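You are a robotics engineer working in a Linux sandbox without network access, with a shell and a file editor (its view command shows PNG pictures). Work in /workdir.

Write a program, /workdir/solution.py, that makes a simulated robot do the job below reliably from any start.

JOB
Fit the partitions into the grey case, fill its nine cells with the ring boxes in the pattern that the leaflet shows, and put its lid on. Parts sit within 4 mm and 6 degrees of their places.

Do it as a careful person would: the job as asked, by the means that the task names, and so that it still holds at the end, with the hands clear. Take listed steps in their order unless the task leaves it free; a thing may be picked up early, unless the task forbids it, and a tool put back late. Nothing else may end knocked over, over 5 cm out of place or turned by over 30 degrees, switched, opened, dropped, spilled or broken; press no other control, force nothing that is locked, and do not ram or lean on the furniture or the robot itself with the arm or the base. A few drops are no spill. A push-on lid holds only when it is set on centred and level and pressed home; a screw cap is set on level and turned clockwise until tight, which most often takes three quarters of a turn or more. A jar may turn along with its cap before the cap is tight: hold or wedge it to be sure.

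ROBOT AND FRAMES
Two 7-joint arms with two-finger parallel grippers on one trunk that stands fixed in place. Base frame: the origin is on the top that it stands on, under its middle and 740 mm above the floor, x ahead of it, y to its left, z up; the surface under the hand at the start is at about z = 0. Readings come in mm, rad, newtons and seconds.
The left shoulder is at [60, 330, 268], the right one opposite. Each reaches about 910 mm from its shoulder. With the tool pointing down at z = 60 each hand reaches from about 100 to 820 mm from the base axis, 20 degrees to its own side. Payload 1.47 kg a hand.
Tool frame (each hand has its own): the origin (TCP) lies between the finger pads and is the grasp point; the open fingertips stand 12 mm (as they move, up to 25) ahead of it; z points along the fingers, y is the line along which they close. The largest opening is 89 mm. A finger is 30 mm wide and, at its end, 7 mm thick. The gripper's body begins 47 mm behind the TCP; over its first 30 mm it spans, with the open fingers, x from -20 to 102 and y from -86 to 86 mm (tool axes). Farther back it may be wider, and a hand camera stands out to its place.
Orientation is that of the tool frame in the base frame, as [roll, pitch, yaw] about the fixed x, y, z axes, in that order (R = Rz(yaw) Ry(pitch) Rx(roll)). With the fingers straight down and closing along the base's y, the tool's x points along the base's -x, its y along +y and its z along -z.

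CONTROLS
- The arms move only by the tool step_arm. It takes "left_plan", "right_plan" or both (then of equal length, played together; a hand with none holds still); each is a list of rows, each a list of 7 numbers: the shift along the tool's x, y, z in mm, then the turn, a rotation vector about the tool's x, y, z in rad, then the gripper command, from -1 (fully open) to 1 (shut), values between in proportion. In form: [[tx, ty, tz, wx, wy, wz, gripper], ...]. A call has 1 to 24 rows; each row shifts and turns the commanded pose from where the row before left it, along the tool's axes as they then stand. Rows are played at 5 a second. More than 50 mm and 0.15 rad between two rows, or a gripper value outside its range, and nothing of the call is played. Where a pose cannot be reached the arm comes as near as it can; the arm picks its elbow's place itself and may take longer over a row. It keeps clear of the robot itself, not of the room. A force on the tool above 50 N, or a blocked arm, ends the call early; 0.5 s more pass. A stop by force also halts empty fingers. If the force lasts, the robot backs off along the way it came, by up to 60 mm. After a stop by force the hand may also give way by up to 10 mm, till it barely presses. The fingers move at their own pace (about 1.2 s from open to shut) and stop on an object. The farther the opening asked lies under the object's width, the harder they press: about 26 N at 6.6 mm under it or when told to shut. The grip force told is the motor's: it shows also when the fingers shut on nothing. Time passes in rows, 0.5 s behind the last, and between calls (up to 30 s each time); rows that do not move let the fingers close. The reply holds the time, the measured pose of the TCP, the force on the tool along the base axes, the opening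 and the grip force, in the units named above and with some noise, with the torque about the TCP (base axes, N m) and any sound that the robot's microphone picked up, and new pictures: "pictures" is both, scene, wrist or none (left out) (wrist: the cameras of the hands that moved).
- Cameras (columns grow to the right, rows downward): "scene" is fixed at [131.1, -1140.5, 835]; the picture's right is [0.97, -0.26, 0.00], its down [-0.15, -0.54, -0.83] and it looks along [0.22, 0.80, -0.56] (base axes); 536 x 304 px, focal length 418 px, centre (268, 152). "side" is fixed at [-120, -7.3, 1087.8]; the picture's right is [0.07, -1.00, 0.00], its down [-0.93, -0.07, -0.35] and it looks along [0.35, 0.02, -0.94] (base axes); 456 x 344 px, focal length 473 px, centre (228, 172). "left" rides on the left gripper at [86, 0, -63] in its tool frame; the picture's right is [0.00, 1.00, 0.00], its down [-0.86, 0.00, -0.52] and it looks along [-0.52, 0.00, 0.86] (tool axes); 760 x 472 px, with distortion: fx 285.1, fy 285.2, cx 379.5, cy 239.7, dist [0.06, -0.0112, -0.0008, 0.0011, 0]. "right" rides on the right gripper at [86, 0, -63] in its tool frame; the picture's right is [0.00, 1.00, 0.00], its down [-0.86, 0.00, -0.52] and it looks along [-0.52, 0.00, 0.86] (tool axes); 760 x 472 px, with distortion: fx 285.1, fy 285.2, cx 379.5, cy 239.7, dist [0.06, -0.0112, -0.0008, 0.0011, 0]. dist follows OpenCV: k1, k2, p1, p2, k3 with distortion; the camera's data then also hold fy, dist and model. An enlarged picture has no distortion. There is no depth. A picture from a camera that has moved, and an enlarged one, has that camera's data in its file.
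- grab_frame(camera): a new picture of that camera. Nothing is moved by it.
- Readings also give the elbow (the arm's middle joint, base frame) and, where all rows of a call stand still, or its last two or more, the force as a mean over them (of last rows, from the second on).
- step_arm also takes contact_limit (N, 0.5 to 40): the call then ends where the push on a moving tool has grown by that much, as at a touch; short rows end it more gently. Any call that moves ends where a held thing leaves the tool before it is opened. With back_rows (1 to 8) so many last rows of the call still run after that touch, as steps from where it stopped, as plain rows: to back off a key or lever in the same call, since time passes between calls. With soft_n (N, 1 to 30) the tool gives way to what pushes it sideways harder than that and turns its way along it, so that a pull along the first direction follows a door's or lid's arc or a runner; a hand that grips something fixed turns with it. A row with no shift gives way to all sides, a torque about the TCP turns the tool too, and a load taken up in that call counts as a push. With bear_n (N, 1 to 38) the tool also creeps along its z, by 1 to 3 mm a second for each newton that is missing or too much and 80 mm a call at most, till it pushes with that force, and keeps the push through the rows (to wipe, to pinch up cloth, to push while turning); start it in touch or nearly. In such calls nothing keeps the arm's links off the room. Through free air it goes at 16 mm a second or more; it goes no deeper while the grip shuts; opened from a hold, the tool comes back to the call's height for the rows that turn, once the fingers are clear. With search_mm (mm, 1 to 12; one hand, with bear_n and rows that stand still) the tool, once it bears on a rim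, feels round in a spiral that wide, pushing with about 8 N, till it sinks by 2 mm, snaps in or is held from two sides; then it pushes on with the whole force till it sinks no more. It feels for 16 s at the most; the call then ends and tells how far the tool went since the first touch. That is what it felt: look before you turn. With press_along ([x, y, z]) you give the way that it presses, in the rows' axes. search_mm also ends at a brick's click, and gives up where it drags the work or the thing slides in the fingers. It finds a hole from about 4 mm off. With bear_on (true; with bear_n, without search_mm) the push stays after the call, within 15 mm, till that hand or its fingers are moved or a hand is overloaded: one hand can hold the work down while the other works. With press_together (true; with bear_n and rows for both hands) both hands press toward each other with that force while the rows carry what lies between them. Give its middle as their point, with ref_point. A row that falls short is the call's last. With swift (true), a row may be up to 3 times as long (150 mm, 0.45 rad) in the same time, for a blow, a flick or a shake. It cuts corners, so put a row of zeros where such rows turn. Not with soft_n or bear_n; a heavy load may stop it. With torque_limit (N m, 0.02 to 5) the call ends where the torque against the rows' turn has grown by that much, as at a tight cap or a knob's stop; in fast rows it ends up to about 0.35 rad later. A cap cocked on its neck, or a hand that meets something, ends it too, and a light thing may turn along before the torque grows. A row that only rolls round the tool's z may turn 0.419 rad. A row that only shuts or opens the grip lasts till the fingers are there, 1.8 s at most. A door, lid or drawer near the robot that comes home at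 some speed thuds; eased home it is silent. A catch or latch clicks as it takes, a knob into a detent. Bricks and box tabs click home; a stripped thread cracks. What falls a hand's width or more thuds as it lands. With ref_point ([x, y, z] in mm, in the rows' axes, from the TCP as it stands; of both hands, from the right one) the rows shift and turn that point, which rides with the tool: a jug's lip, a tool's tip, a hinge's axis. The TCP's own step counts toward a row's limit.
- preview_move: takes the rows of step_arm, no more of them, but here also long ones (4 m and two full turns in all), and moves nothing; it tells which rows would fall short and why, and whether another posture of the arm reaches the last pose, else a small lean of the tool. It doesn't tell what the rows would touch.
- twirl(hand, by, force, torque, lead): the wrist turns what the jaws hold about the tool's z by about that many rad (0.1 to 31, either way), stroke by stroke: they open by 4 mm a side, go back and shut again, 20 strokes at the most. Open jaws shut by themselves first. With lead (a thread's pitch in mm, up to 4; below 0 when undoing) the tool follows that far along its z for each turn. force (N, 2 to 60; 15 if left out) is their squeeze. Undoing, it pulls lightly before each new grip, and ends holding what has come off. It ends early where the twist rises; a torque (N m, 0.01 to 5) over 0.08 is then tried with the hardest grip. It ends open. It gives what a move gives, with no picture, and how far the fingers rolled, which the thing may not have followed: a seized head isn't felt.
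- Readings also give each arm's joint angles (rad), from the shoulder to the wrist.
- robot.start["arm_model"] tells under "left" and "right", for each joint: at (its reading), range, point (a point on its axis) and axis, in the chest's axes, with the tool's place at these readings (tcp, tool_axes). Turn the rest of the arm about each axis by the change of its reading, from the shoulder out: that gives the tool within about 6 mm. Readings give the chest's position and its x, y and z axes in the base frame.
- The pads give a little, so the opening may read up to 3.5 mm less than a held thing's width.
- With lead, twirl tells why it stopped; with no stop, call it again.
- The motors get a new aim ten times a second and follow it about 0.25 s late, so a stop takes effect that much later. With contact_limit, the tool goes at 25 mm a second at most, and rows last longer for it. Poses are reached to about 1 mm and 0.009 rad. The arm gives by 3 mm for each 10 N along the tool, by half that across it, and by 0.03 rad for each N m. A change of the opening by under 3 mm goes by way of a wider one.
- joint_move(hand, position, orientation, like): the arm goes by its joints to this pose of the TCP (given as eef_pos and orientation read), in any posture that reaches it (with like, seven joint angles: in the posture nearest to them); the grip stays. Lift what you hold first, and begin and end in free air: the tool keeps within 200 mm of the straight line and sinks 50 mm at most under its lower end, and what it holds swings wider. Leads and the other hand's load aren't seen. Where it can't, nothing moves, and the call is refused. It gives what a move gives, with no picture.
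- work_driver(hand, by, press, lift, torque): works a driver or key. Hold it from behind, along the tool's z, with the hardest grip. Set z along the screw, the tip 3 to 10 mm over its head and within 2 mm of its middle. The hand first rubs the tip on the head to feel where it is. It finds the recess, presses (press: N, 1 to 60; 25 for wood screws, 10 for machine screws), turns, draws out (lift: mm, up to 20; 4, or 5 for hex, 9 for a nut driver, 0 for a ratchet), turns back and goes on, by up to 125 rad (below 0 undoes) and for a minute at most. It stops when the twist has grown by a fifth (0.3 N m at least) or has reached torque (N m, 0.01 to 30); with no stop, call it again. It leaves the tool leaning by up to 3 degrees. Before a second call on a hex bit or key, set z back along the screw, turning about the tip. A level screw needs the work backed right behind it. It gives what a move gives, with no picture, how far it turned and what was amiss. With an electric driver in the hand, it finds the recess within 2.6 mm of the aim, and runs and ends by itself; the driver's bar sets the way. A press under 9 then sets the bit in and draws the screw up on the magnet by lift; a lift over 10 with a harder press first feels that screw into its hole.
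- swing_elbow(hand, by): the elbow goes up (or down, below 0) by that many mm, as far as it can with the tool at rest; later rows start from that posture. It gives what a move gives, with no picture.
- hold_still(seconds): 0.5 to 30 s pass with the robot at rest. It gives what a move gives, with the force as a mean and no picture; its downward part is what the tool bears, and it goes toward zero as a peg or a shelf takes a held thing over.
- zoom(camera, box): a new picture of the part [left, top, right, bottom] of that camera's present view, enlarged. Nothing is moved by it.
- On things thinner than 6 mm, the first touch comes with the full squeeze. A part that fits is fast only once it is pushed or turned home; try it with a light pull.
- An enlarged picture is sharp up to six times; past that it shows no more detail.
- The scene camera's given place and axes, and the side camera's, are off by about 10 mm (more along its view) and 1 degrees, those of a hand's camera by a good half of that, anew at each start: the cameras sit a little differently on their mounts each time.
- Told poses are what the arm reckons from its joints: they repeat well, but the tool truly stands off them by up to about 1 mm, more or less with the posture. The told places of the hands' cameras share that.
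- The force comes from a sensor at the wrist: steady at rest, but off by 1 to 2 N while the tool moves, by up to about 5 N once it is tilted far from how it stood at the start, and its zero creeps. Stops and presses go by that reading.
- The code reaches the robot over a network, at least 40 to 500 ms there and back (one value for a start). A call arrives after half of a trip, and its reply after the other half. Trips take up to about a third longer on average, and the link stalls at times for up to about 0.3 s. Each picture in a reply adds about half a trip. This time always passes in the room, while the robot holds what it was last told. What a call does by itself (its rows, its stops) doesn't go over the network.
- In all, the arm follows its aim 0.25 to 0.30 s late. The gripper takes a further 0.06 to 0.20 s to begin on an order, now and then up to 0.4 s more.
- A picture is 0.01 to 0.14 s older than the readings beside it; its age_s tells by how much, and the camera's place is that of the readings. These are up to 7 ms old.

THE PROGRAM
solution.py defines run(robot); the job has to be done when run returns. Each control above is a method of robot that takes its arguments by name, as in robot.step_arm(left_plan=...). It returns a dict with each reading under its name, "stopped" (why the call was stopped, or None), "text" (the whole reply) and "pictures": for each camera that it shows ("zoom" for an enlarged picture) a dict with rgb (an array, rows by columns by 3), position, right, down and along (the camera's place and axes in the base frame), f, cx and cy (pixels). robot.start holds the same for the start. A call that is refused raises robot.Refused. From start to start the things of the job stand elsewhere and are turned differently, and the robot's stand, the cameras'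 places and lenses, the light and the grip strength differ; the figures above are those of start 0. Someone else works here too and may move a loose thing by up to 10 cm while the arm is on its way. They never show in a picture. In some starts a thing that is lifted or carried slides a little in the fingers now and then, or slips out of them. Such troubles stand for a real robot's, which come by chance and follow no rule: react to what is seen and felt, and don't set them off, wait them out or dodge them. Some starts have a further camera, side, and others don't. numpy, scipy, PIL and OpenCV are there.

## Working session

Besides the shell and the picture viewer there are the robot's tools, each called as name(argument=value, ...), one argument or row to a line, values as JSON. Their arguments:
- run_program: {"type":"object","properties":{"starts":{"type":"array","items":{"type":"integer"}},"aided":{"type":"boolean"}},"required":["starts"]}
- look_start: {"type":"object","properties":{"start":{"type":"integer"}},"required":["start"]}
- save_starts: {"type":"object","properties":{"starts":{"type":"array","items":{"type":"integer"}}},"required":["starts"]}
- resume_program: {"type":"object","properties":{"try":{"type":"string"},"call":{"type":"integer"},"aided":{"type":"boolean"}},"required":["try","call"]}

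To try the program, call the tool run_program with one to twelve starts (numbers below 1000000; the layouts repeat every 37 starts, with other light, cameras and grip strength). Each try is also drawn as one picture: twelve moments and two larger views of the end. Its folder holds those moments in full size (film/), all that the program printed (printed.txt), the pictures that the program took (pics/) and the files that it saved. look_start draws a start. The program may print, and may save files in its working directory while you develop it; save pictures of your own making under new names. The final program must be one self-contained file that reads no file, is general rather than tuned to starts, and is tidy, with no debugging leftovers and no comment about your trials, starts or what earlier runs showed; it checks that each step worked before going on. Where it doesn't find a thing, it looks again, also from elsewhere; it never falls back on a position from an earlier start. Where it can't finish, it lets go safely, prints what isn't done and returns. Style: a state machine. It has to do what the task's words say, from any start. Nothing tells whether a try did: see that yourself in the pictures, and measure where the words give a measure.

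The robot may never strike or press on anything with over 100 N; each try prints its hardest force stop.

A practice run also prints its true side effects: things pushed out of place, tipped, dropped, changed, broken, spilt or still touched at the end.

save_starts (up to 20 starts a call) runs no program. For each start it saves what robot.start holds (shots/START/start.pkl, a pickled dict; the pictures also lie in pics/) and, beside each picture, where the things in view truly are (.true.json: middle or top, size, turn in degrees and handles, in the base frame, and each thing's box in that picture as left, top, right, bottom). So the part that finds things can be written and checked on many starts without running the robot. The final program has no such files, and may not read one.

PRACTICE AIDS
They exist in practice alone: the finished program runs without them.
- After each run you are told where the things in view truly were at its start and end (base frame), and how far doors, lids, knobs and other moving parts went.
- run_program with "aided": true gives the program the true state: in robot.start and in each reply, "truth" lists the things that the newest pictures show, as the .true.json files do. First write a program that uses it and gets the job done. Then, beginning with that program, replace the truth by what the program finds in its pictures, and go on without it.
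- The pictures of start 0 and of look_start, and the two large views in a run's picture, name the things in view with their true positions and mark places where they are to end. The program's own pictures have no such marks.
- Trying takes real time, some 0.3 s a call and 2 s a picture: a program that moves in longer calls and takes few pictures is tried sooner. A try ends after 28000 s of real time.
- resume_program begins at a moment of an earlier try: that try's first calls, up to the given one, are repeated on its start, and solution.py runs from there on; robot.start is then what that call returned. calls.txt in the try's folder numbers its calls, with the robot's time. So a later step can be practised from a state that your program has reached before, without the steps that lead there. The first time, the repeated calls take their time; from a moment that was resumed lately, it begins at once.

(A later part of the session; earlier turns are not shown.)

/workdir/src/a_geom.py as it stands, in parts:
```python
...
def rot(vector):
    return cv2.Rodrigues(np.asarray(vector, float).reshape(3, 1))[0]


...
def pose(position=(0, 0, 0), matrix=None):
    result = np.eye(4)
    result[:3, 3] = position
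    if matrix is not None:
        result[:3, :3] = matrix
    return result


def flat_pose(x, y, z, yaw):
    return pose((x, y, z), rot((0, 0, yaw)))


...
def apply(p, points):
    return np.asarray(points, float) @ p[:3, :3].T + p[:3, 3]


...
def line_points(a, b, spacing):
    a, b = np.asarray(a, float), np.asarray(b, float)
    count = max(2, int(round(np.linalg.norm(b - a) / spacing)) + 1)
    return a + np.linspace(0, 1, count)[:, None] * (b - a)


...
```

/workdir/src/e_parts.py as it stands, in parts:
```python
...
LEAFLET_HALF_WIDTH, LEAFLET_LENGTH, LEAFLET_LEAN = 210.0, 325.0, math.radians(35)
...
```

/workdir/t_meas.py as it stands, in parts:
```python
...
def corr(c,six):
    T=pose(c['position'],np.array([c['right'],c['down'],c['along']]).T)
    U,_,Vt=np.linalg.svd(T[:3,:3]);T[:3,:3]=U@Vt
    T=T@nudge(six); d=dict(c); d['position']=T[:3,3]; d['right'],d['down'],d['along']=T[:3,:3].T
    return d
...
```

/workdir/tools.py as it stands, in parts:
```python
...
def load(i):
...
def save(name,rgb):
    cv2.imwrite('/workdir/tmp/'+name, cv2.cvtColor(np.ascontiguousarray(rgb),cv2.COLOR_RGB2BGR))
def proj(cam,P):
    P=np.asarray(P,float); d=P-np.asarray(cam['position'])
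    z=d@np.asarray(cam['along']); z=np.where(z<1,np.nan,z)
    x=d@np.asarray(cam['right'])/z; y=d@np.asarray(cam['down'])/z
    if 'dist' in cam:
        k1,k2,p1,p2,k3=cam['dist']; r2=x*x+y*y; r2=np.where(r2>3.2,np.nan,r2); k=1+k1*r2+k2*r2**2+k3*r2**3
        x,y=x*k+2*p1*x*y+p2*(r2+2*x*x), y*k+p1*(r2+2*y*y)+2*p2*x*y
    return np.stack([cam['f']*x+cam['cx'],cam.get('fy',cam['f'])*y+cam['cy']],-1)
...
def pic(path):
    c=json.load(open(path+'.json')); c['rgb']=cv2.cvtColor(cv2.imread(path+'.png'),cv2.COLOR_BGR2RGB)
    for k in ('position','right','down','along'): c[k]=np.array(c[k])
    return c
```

run_program(
  starts=[0],
  aided=true,
)

```text
start 0: the program ran to its end; ended at 435 s after 255 calls; force stops 0; side effects: none; picture: runs/009_start0/film.png
truly, at the start (base frame, mm): long partition middle [229.0, -265.0, 17.0], turned -90.0 degrees; short partition middle [297.0, -265.0, 17.0], turned -90.0 degrees; long partition middle [263.0, -265.0, 17.0], turned -90.0 degrees; short partition middle [331.0, -265.0, 17.0], turned -90.0 degrees; red ring box middle [192.0, 100.0, 20.0], turned 158.0 degrees; green ring box middle [206.0, 307.0, 20.0], turned 88.0 degrees; blue ring box middle [192.0, 10.0, 20.0], turned 109.0 degrees; cream ring box middle [381.0, 315.0, 20.0], turned -24.0 degrees; yellow ring box middle [405.0, 183.0, 20.0], turned -91.0 degrees; cream ring box middle [503.0, 338.0, 20.0], turned -121.0 degrees; blue ring box middle [161.0, 209.0, 20.0], turned -24.0 degrees; green ring box middle [187.0, -70.0, 20.0], turned -120.0 degrees; red ring box middle [335.0, 399.0, 20.0], turned -38.0 degrees; window lid middle [498.0, -299.0, 24.0], turned 5.0 degrees; trade case middle [365.0, -10.0, 13.0], turned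 -90.0 degrees; case leaflet middle [578.0, 47.0, 133.0], turned -89.0 degrees
truly, at the end (base frame, mm): long partition middle [393.0, -10.0, 14.0], turned -90.0 degrees; short partition middle [365.0, 25.0, 14.0], turned 0.0 degrees; long partition middle [338.0, -10.0, 14.0], turned -90.0 degrees; short partition middle [365.0, -44.0, 14.0], turned 0.0 degrees; red ring box middle [309.0, 59.0, 23.0], turned -90.0 degrees; green ring box middle [309.0, -10.0, 23.0], turned 90.0 degrees; blue ring box middle [422.0, 59.0, 23.0], turned 90.0 degrees; cream ring box middle [367.0, 59.0, 23.0], turned -90.0 degrees; yellow ring box middle [367.0, -9.0, 23.0], turned -90.0 degrees; cream ring box middle [367.0, -77.0, 23.0], turned 90.0 degrees; blue ring box middle [309.0, -78.0, 23.0], turned -90.0 degrees; green ring box middle [423.0, -10.0, 23.0], turned -90.0 degrees; red ring box middle [423.0, -78.0, 23.0], turned -90.0 degrees; window lid middle [366.0, -9.0, 41.0], turned 90.0 degrees; trade case middle [366.0, -10.0, 13.0], turned -90.0 degrees; case leaflet middle [591.0, 58.0, 133.0], turned -86.0 degrees
, 88.0] 
  lowered l t340 [309.   57.1  52.9] err [0. 0. 0.] F [-0.5  0.2  0.4] T [ 0.01 -0.02 -0.01] w 39.3 stopped in row 17 (left hand): the force on the tool changed by as much as was asked; the commanded pose now lies on the row's line, as far along as t []
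    gap 0.1
    placed (array([0., 0., 0.]), -90.0, 0, [3.0, 43.0])
green ring box at (-56, 0) in the case right cost 2.6 lean 0 width 40.0 [206. 307.  20.]
  legs 2 0.0s
  closed r t362 [205.7 307.2  49. ] err [-0.3  0.2 -0.5] F [ 0.4  0.5 -0.6] T [-0.07  0.06  0.  ] w 39.3  []
    lifted off [-0.5 -0.  -0.5] 0.0 tilt 0 [58.0, 98.0] 
    hover off [-0.5  0.1  0.3] 0.2 tilt 0 [48.0, 88.0] 
  lowered r t373 [308.7  -9.8  51.9] err [0. 0. 0.] F [0.3 0.4 0.2] T [-0.13  0.05  0.01] w 39.3 stopped in row 17 (right hand): the force on the tool changed by as much as was asked; the commanded pose now lies on the row's line, as far along as  []
    gap -0.1
    placed (array([0., 0., 0.]), 90.0, 0, [3.0, 43.0])
blue ring box at (-56, -68) in the case right cost 1.4 lean 0 width 40.0 [161. 209.  20.]
  closed r t387 [161.6 208.8  49.3] err [ 0.6 -0.2 -0.2] F [0.1 0.8 0.4] T [-0.12  0.03  0.02] w 39.3  []
    lifted off [ 0.3 -0.1 -0.1] 0.0 tilt 0 [58.0, 98.0] 
    hover off [-0.1  0.1  0.1] 0.0 tilt 0 [48.0, 88.0] 
  lowered r t398 [308.9 -78.7  52. ] err [0. 0. 0.] F [0.2 0.  0.2] T [-0.09  0.06  0.  ] w 39.3 stopped in row 17 (right hand): the force on the tool changed by as much as was asked; the commanded pose now lies on the row's line, as far along as  []
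    gap -0.3
    placed (array([0., 0., 0.]), -90.0, 0, [3.0, 43.0])
lid at (0, 0) in the case right cost 0.8 lean 0 width 22.0 [ 498. -299.   14.]
  closed r t413 [ 498.3 -298.9   55.3] err [ 0.3  0.1 -0.2] F [ 0.1  0.7 -1.1] T [-0.06  0.02  0.03] w 21.9  []
    lifted off [-0.1  0.4  0.2] 0.0 tilt 0 [65.0, 113.0] 
  legs 3 0.0s
    hover off [ 0.8 -0.2  0. ] -0.9 tilt 0 [47.0, 95.0] 
  lowered r t428 [365.6 -10.2  72.1] err [0. 0. 0.] F [ 0.3  0.7 -0.4] T [-0.16  0.07  0.02] w 21.9 stopped in row 12 (right hand): the force on the tool changed by as much as was asked; the commanded pose now lies on the row's line, as far along as  []
    gap -0.2
    lowered off [ 0.6 -0.4  0.2] -0.9 tilt 0 [17.0, 65.0] 
  pressed r t430 [365.9  -9.7  72. ] err [0. 0. 0.] F [-4.7 -6.6 19.3] T [-0.29  0.28  0.07] w 21.9  []
    gap -0.30000000000001137
    pressed off [ 1.1 -0.1  0.3] 0.1 tilt 0 [17.0, 65.0] 
    placed (array([ 1., -1.,  0.]), 90.0, 0, [17.0, 65.0])
```

```bash
cd /workdir; cut -c1-190 runs/009_start0/printed.txt | head -90; ls runs/009_start0; python3 - <<'E'
import pickle
for r in pickle.load(open('runs/009_start0/log.pkl','rb')):
    print(r['label'],r['part'],[(t['centre'],t['yaw']) for t in r['truth'] if 'leaflet' in t['name']])
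E
```

```text
  posture differs [ 1.04 -0.04 -0.23  2.23 -0.01  0.95  2.38] [ 1.27 -0.04 -0.46  2.23 -0.02  0.95  2.4 ]
  posture differs [ 1.36 -0.04 -0.55  2.22 -0.02  0.95 -0.74] [ 1.6  -0.04 -0.78  2.22 -0.04  0.95 -0.73]
  posture differs [ 1.44  0.02 -0.6   2.17  0.02  0.96 -0.74] [ 1.69  0.02 -0.85  2.17  0.02  0.96 -0.75]
parts 14
long partition at (28, 0) in the case left cost 1.3 lean 0 width 3 [ 229. -265.   17.]
  closed l t62 [ 228.3 -277.2   39. ] err [-0.7 -0.2  0.3] F [ 0.1 -0.1  0.1] T [0.   0.02 0.  ] w 2.7  []
    lifted off [ 0.1 -0.6 -0.1] 0.0 tilt 0 [64.0, 86.0] 
    hover off [ 0.1 -0.3  0.4] 0.0 tilt 0 [31.0, 53.0] 
  lowered l t73 [392.6 -22.1  36. ] err [0. 0. 0.] F [-0.1 -0.1  0.3] T [ 0.04 -0.01 -0.02] w 2.7 stopped in row 11 (left hand): the force on the tool changed by as much as was asked; the co
    gap 0.0
    placed (array([0., 0., 0.]), -90.0, 0, [3.0, 25.0])
long partition at (-28, 0) in the case left cost 1.3 lean 0 width 3 [ 263. -265.   17.]
  closed l t86 [ 263.2 -276.8   38.3] err [ 0.2  0.2 -0.4] F [ 0.   0.2 -0.1] T [-0.04  0.    0.  ] w 2.7  []
    lifted off [ 0.1  0.4 -0.2] 0.0 tilt 0 [64.0, 86.0] 
    hover off [ 0.2  0.2 -0.1] 0.1 tilt 0 [31.0, 53.0] 
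  lowered l t96 [337.5 -22.4  35.4] err [0. 0. 0.] F [-0.3  0.3  0.8] T [ 0.03  0.   -0.01] w 2.7 stopped in row 11 (left hand): the force on the tool changed by as much as was asked; the co
    gap 0.1
    placed (array([0., 1., 0.]), -90.0, 0, [3.0, 25.0])
short partition at (0, 34) in the case left cost 1.5 lean 0 width 3 [ 297. -265.   17.]
  closed l t108 [ 297.  -264.9   39. ] err [0.  0.1 0.3] F [-0.1  0.2 -0.1] T [-0.03 -0.02  0.01] w 2.7  []
    lifted off [0.1 0.1 0. ] 0.0 tilt 0 [64.0, 86.0] 
    hover off [ 0.3 -0.1 -0. ] 0.0 tilt 0 [31.0, 53.0] 
  lowered l t119 [365.2  24.   35.9] err [0. 0. 0.] F [-0.1  0.2  0.2] T [ 0.    0.03 -0.01] w 2.7 stopped in row 11 (left hand): the force on the tool changed by as much as was asked; the c
    gap -0.1
    placed (array([0., 0., 0.]), 0.0, 0, [3.0, 25.0])
short partition at (0, -34) in the case left cost 1.5 lean 0 width 3 [ 331. -265.   17.]
  closed l t132 [ 330.7 -264.9   38.8] err [-0.3  0.1  0.1] F [ 0.   0.1 -0.1] T [-0.02  0.    0.  ] w 2.7  []
    lifted off [-0.   0.2 -0.3] -0.0 tilt 0 [64.0, 86.0] 
    hover off [-0.1 -0.1  0.4] -0.2 tilt 0 [31.0, 53.0] 
  lowered l t143 [365.2 -45.   35.6] err [0. 0. 0.] F [0.1 0.3 0.2] T [-0.01  0.06 -0.01] w 2.7 stopped in row 11 (left hand): the force on the tool changed by as much as was asked; the comm
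    gap -0.2
    placed (array([ 0., -1.,  0.]), 0.0, 0, [3.0, 25.0])
blue ring box at (56, 68) in the case left cost 1.2 lean 0 width 40.0 [192.  10.  20.]
  closed l t156 [191.8   9.7  49.8] err [-0.2 -0.3  0.3] F [-0.1  0.1  0.1] T [-0.02 -0.01  0.  ] w 39.3  []
    lifted off [-0.1  0.3 -0.4] 0.0 tilt 0 [58.0, 98.0] 
    hover off [0.3 0.  0.2] 0.1 tilt 0 [48.0, 88.0] 
  lowered l t167 [420.7  57.7  52.7] err [0. 0. 0.] F [-0.2  0.2  0.5] T [ 0.01  0.01 -0.02] w 39.3 stopped in row 17 (left hand): the force on the tool changed by as much as was asked; the 
    gap -0.1
    placed (array([0., 0., 0.]), 90.0, 0, [3.0, 43.0])
green ring box at (56, 0) in the case left cost 0.9 lean 0 width 40.0 [187. -70.  20.]
  posture differs [ 1.18 -0.01  0.08  2.38 -0.    0.78  2.31] [ 1.41 -0.01 -0.14  2.38 -0.    0.78  2.31]
  closed l t183 [186.9 -69.6  49.7] err [-0.1  0.4  0.2] F [-0.1 -0.1 -0.1] T [ 0.02 -0.02  0.  ] w 39.3  []
    lifted off [-0.5 -0.2 -0.2] 0.0 tilt 0 [58.0, 98.0] 
    hover off [ 0.1 -0.3  0.5] -0.2 tilt 0 [48.0, 88.0] 
  lowered l t195 [421.1 -10.   52.7] err [0. 0. 0.] F [-0.2  0.2  0.6] T [0.02 0.   0.01] w 39.3 stopped in row 17 (left hand): the force on the tool changed by as much as was asked; the com
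    gap 0.0
    placed (array([0., 0., 0.]), -90.0, 0, [3.0, 43.0])
red ring box at (56, -68) in the case left cost 1.5 lean 0 width 40.0 [335. 399.  20.]
  closed l t211 [334.5 398.7  50. ] err [-0.5 -0.3  0.5] F [-0.3  0.1  0.2] T [-0.02 -0.04  0.  ] w 39.3  []
    lifted off [ 0.4 -0.7  0.4] 0.0 tilt 0 [58.0, 98.0] 
    hover off [-0.1 -0.3  0.1] -0.1 tilt 0 [48.0, 88.0] 
  lowered l t223 [420.7 -78.   52.9] err [0. 0. 0.] F [-0.2  0.4  0.4] T [0.   0.01 0.01] w 39.3 stopped in row 17 (left hand): the force on the tool changed by as much as was asked; the com
    gap -0.1
    placed (array([0., 0., 0.]), -90.0, 0, [3.0, 43.0])
cream ring box at (0, 68) in the case left cost 1.5 lean 0 width 40.0 [381. 315.  20.]
  closed l t239 [380.6 314.6  49.7] err [-0.4 -0.4  0.2] F [ 0.  -0.3 -0.1] T [0.05 0.   0.  ] w 39.3  []
    lifted off [-0.1 -0.2  0.2] 0.0 tilt 0 [58.0, 98.0] 
    hover off [-0.4 -0.7 -0.2] 0.2 tilt 0 [48.0, 88.0] 
  lowered l t251 [364.4  58.3  52.9] err [0. 0. 0.] F [-0.2  0.2  0.6] T [ 0.06  0.03 -0.01] w 39.3 stopped in row 17 (left hand): the force on the tool changed by as much as was asked; the 
    gap 0.2
    placed (array([ 0., -1.,  0.]), -90.0, 0, [3.0, 43.0])
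yellow ring box at (0, 0) in the case left cost 1.0 lean 0 width 40.0 [405. 183.  20.]
  closed l t263 [405.1 182.7  49.5] err [ 0.1 -0.3  0. ] F [-0.3  0.3  0.1] T [-0.03  0.   -0.01] w 39.3  []
    lifted off [0.4 0.3 0.6] 0.0 tilt 0 [59.0, 99.0] 
    hover off [ 0.3 -0.2  0.2] 0.2 tilt 0 [48.0, 88.0] 
  lowered l t275 [365.2 -10.2  52.4] err [0. 0. 0.] F [-0.2  0.2  0.3] T [-0.01 -0.03 -0.01] w 39.3 stopped in row 17 (left hand): the force on the tool changed by as much as was asked; the 
    gap -0.1
    placed (array([0., 0., 0.]), -90.0, 0, [3.0, 43.0])
cream ring box at (0, -68) in the case left cost 1.1 lean 0 width 40.0 [503. 338.  20.]
  legs 2 0.0s
  posture differs [ 0.22  0.06 -0.25  2.3   0.03  0.79  0.99] [ 0.01  0.06 -0.03  2.29  0.    0.79  1.01]
  closed l t289 [502.8 337.9  49.9] err [-0.2 -0.1  0.4] F [-0.4  0.1  0.3] T [-0.02 -0.06 -0.01] w 39.3  []
    lifted off [-0.2  0.3 -0. ] 0.0 tilt 0 [58.0, 98.0] 
  legs 3 0.0s
    hover off [ 0.  -0.1 -0.3] 0.1 tilt 0 [48.0, 88.0] 
  lowered l t303 [365.5 -78.   52.9] err [0. 0. 0.] F [-0.2  0.5  0.6] T [-0.01 -0.01  0.  ] w 39.3 stopped in row 17 (left hand): the force on the tool changed by as much as was asked; the 
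    gap 0.0
    placed (array([0., 0., 0.]), 90.0, 0, [3.0, 43.0])
red ring box at (-56, 68) in the case left cost 1.8 lean 0 width 40.0 [192. 100.  20.]
  MOVED LATE {'name': 'red ring box', 'centre': [218.0, 162.0, 20.0], 'size': [54.0, 40.0, 40.0], 'yaw': 160.0, 'tilt': 0, 'foot_top_z': [0.0, 40.0]}
red ring box at (-56, 68) in the case left cost 1.8 lean 0 width 40.0 [192. 100.  20.]
  MOVED (np.float64(67.23094525588644), np.float64(0.034906585039886646)) {'name': 'red ring box', 'centre': [218.0, 162.0, 20.0], 'size': [54.0, 40.0, 40.0], 'yaw': 160.0, 'tilt': 0, 'foot_
red ring box at (-56, 68) in the case left cost 2.3 lean 0 width 40.0 [218. 162.  20.]
  closed l t328 [217.6 162.4  49.8] err [-0.4  0.4  0.3] F [-0.3  0.   0.3] T [ 0.01 -0.03 -0.02] w 39.3  []
    lifted off [-0.4 -0.4 -0.6] 0.0 tilt 0 [57.0, 97.0] 
    hover off [-0.9 -0.2 -0.5] 0.3 tilt 0 [48.0, 88.0] 
  lowered l t340 [309.   57.1  52.9] err [0. 0. 0.] F [-0.5  0.2  0.4] T [ 0.01 -0.02 -0.01] w 39.3 stopped in row 17 (left hand): the force on the tool changed by as much as was asked; the 
    gap 0.1
    placed (array([0., 0., 0.]), -90.0, 0, [3.0, 43.0])
green ring box at (-56, 0) in the case right cost 2.6 lean 0 width 40.0 [206. 307.  20.]
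calls.txt
film
film.png
log.pkl
pics
printed.txt
solution.py
calib None [([578.0, 47.0, 133.0], -89.0)]
calib None [([578.0, 47.0, 133.0], -89.0)]
calib None [([578.0, 47.0, 133.0], -89.0)]
calib None [([578.0, 47.0, 133.0], -89.0)]
survey None []
survey None []
calib None [([578.0, 47.0, 133.0], -89.0)]
calib None [([578.0, 47.0, 133.0], -89.0)]
calib None [([578.0, 47.0, 133.0], -89.0)]
calib None [([578.0, 47.0, 133.0], -89.0)]
survey None [([578.0, 47.0, 133.0], -89.0)]
survey None [([578.0, 47.0, 133.0], -89.0)]
over long partition []
down long partition []
lifted long partition []
hover long partition [([578.0, 47.0, 133.0], -89.0)]
placed long partition [([578.0, 47.0, 133.0], -89.0)]
over long partition []
down long partition []
lifted long partition []
hover long partition [([578.0, 47.0, 133.0], -89.0)]
placed long partition [([578.0, 47.0, 133.0], -89.0)]
over short partition []
down short partition []
lifted short partition []
hover short partition [([578.0, 47.0, 133.0], -89.0)]
placed short partition [([578.0, 47.0, 133.0], -89.0)]
over short partition []
down short partition []
lifted short partition []
hover short partition [([578.0, 47.0, 133.0], -89.0)]
placed short partition [([578.0, 47.0, 133.0], -89.0)]
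over blue ring box [([578.0, 47.0, 133.0], -89.0)]
down blue ring box [([578.0, 47.0, 133.0], -89.0)]
lifted blue ring box [([578.0, 47.0, 133.0], -89.0)]
hover blue ring box [([578.0, 47.0, 133.0], -89.0)]
placed blue ring box [([578.0, 47.0, 133.0], -89.0)]
over green ring box [([578.0, 47.0, 133.0], -89.0)]
down green ring box [([578.0, 47.0, 133.0], -89.0)]
lifted green ring box [([578.0, 47.0, 133.0], -89.0)]
hover green ring box [([578.0, 47.0, 133.0], -89.0)]
placed green ring box [([578.0, 47.0, 133.0], -89.0)]
over red ring box [([578.0, 47.0, 133.0], -89.0)]
down red ring box [([578.0, 47.0, 133.0], -89.0)]
lifted red ring box [([578.0, 47.0, 133.0], -89.0)]
hover red ring box [([578.0, 47.0, 133.0], -89.0)]
placed red ring box [([578.0, 47.0, 133.0], -89.0)]
over cream ring box [([578.0, 47.0, 133.0], -89.0)]
down cream ring box [([578.0, 47.0, 133.0], -89.0)]
lifted cream ring box [([578.0, 47.0, 133.0], -89.0)]
hover cream ring box [([578.0, 47.0, 133.0], -89.0)]
placed cream ring box [([578.0, 47.0, 133.0], -89.0)]
over yellow ring box [([578.0, 47.0, 133.0], -89.0)]
down yellow ring box [([578.0, 47.0, 133.0], -89.0)]
lifted yellow ring box [([578.0, 47.0, 133.0], -89.0)]
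hover yellow ring box [([578.0, 47.0, 133.0], -89.0)]
placed yellow ring box [([578.0, 47.0, 133.0], -89.0)]
over cream ring box [([580.0, 48.0, 133.0], -89.0)]
down cream ring box [([580.0, 48.0, 133.0], -89.0)]
lifted cream ring box [([580.0, 48.0, 133.0], -89.0)]
hover cream ring box [([580.0, 48.0, 133.0], -89.0)]
placed cream ring box [([580.0, 48.0, 133.0], -89.0)]
over red ring box [([580.0, 48.0, 133.0], -89.0)]
down red ring box [([580.0, 48.0, 133.0], -89.0)]
over red ring box [([580.0, 48.0, 133.0], -89.0)]
over red ring box [([580.0, 48.0, 133.0], -89.0)]
down red ring box [([580.0, 48.0, 133.0], -89.0)]
lifted red ring box [([580.0, 48.0, 133.0], -89.0)]
hover red ring box [([580.0, 48.0, 133.0], -89.0)]
placed red ring box [([580.0, 48.0, 133.0], -89.0)]
over green ring box [([580.0, 48.0, 133.0], -89.0)]
down green ring box [([580.0, 48.0, 133.0], -89.0)]
lifted green ring box [([580.0, 48.0, 133.0], -89.0)]
hover green ring box [([580.0, 48.0, 133.0], -89.0)]
placed green ring box [([580.0, 48.0, 133.0], -89.0)]
over blue ring box [([580.0, 48.0, 133.0], -89.0)]
down blue ring box [([580.0, 48.0, 133.0], -89.0)]
lifted blue ring box [([580.0, 48.0, 133.0], -89.0)]
hover blue ring box [([580.0, 48.0, 133.0], -89.0)]
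placed blue ring box [([580.0, 48.0, 133.0], -89.0)]
over lid []
down lid []
lifted lid []
hover lid [([591.0, 58.0, 133.0], -86.0)]
lowered lid [([591.0, 58.0, 133.0], -86.0)]
pressed lid [([591.0, 58.0, 133.0], -86.0)]
placed lid [([591.0, 58.0, 133.0], -86.0)]
```

View /workdir/runs/009_start0/film.png

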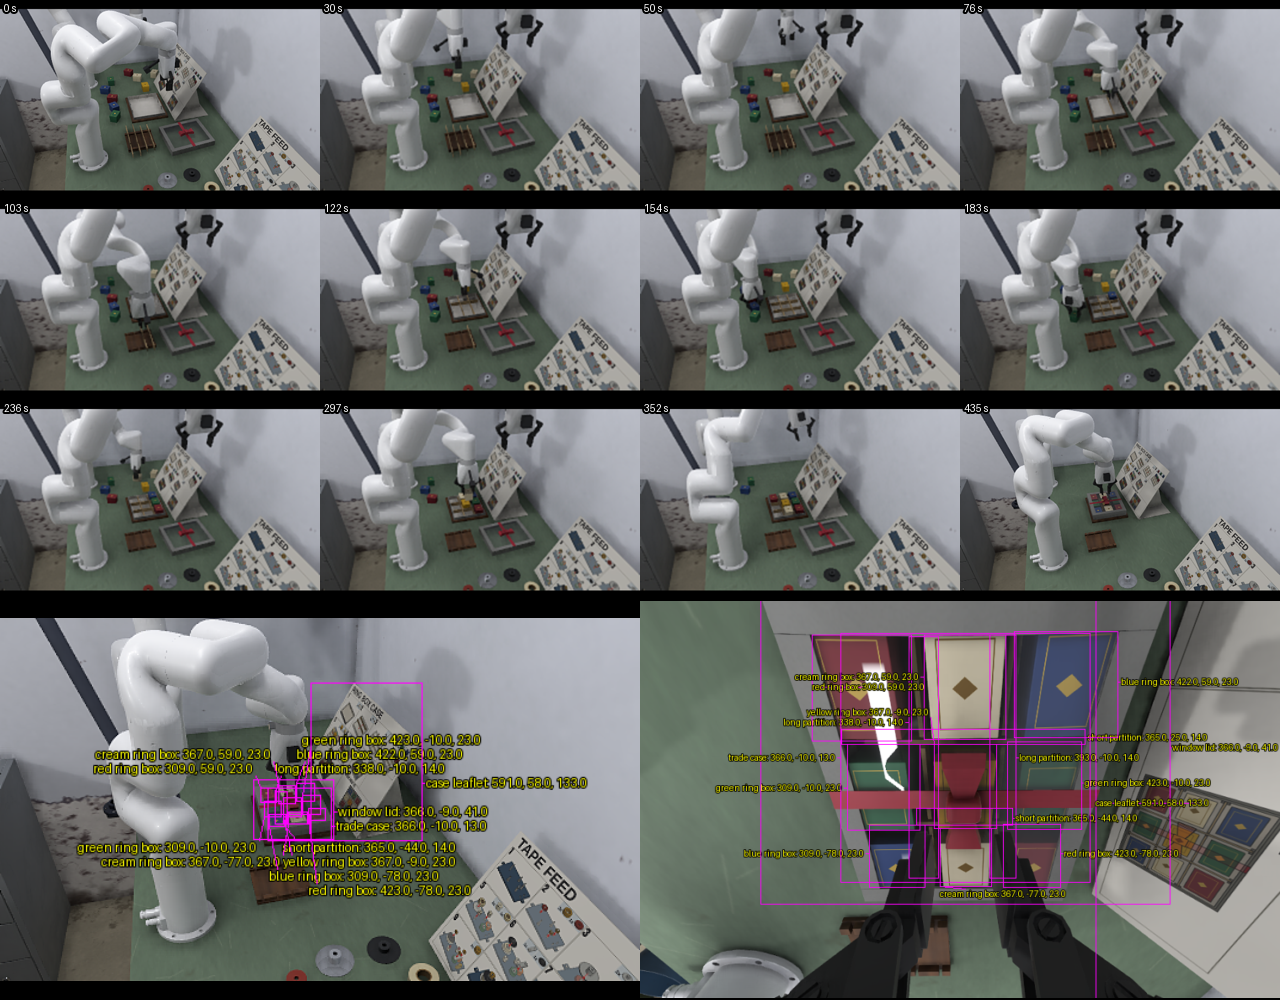

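```bash
cd /workdir; cat >> tools.py <<'E'
def runlog(run):
    import os
    d=glob.glob(f'/workdir/runs/{run:03d}_*')[0]
    L=pickle.load(open(d+'/log.pkl','rb'))
    F=[(f[:-5],json.load(open(f))) for f in sorted(glob.glob(d+'/pics/*.json')) if 'true' not in f and not os.path.basename(f).startswith('000')]
    F=[f for f in F if 'zoom' not in f[0]]
    assert len(F)==len(L),(len(F),len(L))
    for r,(f,j) in zip(L,F): r['file']=f
    return L
def src(*names,g=None):
    for f in sorted(glob.glob('/workdir/src/*.py')):
        if f.split('/')[-1][0] in names[0]: exec(compile(open(f).read(),f,'exec'),g)
E
cat > t_a.py <<'E'
from tools import *
src('abcdef',g=globals())
L=runlog(9); out=[]
for i in (0,6,10,1):
    c=pic(L[i]['file']); im=c['rgb'].copy()
    foot=flat_pose(578,47,0,math.radians(1))@pose((-96,0,0))@pose(matrix=rot((0,LEAFLET_LEAN,0)))
    Q=apply(foot,[(0,-210,0),(0,210,0),(0,210,325),(0,-210,325)])
    for k in range(4):
        for q in proj(c,line_points(Q[k],Q[(k+1)%4],8)):
            if np.isfinite(q).all(): cv2.circle(im,(int(q[0]),int(q[1])),1,(255,0,255),-1)
    out.append(im)
s,T=load(0); c=s['pictures']['scene']; im=c['rgb'].copy()
for k in range(4):
    for q in proj(c,line_points(Q[k],Q[(k+1)%4],20)): cv2.circle(im,(int(q[0]),int(q[1])),1,(255,0,255),-1)
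out[3]=cv2.resize(im[20:256,100:480],(760,472))
save('m1.png',np.vstack([np.hstack(out[:2]),np.hstack(out[2:])]))
E
python3 t_a.py; grep -n joint_move runs/009_start0/calls.txt | tail -8 | cut -c1-400; tail -22 runs/009_start0/calls.txt | cut -c1-200
```

```text
207:207 354.9 s joint_move
214:214 367.7 s joint_move
222:222 381.3 s joint_move
229:229 392.8 s joint_move
237:237 406.9 s joint_move
244:244 417.8 s joint_move
245:245 420.4 s joint_move
246:246 422.5 s joint_move
234 401.7 s step_arm
235 401.9 s grab_frame
236 403.4 s step_arm
237 406.9 s joint_move
238 407.1 s grab_frame
239 410.9 s step_arm
240 411.1 s grab_frame
241 412.8 s step_arm
242 416.1 s step_arm
243 416.3 s grab_frame
244 417.8 s joint_move
245 420.4 s joint_move
246 422.5 s joint_move
247 424.1 s step_arm
248 424.3 s grab_frame
249 427.7 s step_arm
250 427.9 s grab_frame
251 430.4 s step_arm
252 430.6 s grab_frame
253 432.7 s step_arm
254 434.2 s step_arm
255 434.4 s grab_frame
```

View /workdir/tmp/m1.png

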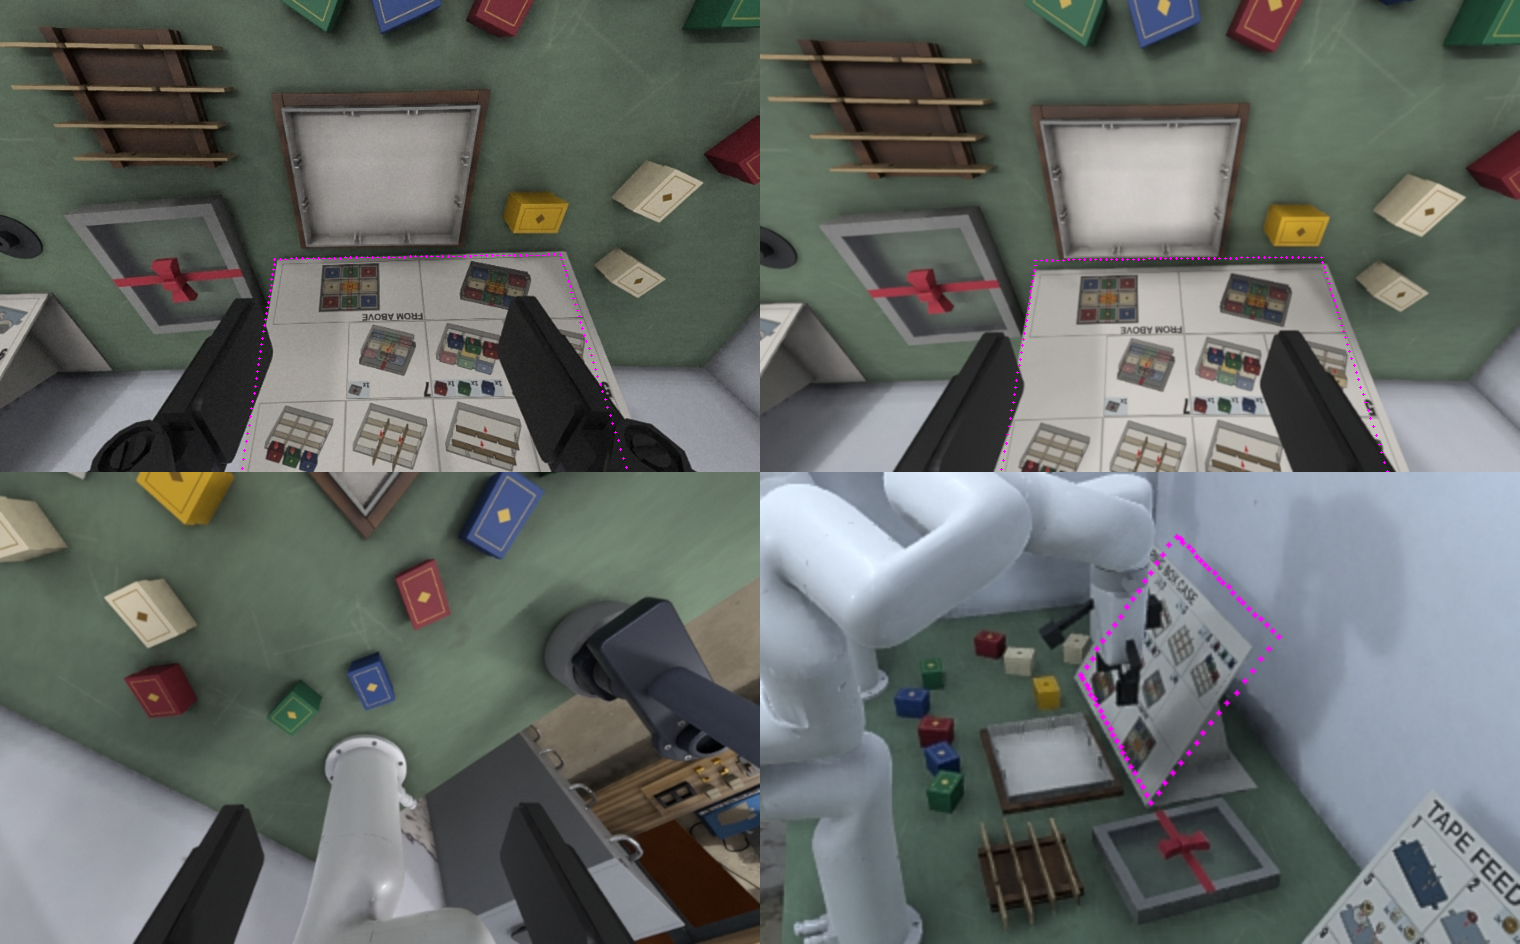

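```bash
cd /workdir; cat > t_a.py <<'E'
from tools import *
from t_meas import corr
src('abcdef',g=globals())
x=np.load('tmp/cal0.npy'); out=[]
import glob
fs=['runs/004_start0/pics/004_right','runs/004_start0/pics/013_right','runs/004_start0/pics/022_right','runs/007_start0/pics/050_right','runs/007_start0/pics/054_right','start0/pics/000_right']
for f in fs:
    c=corr(pic(f),x[:6]); im=c['rgb'].copy()
    for lean,col in ((20,(0,255,255)),(25,(255,0,255)),(30,(255,255,0))):
        foot=flat_pose(578,47,0,math.radians(1))@pose((-96,0,0))@pose(matrix=rot((0,math.radians(lean),0)))
        l=265/math.cos(math.radians(lean))
        Q=apply(foot,[(0,-210,0),(0,210,0),(0,210,l),(0,-210,l)])
        for k in range(4):
            for q in proj(c,line_points(Q[k],Q[(k+1)%4],8)):
                if np.isfinite(q).all(): cv2.circle(im,(int(q[0]),int(q[1])),1,col,-1)
    out.append(im)
save('m1.png',np.vstack([np.hstack(out[:2]),np.hstack(out[2:4]),np.hstack(out[4:])]))
E
python3 t_a.py
```

```text
(no output)
```

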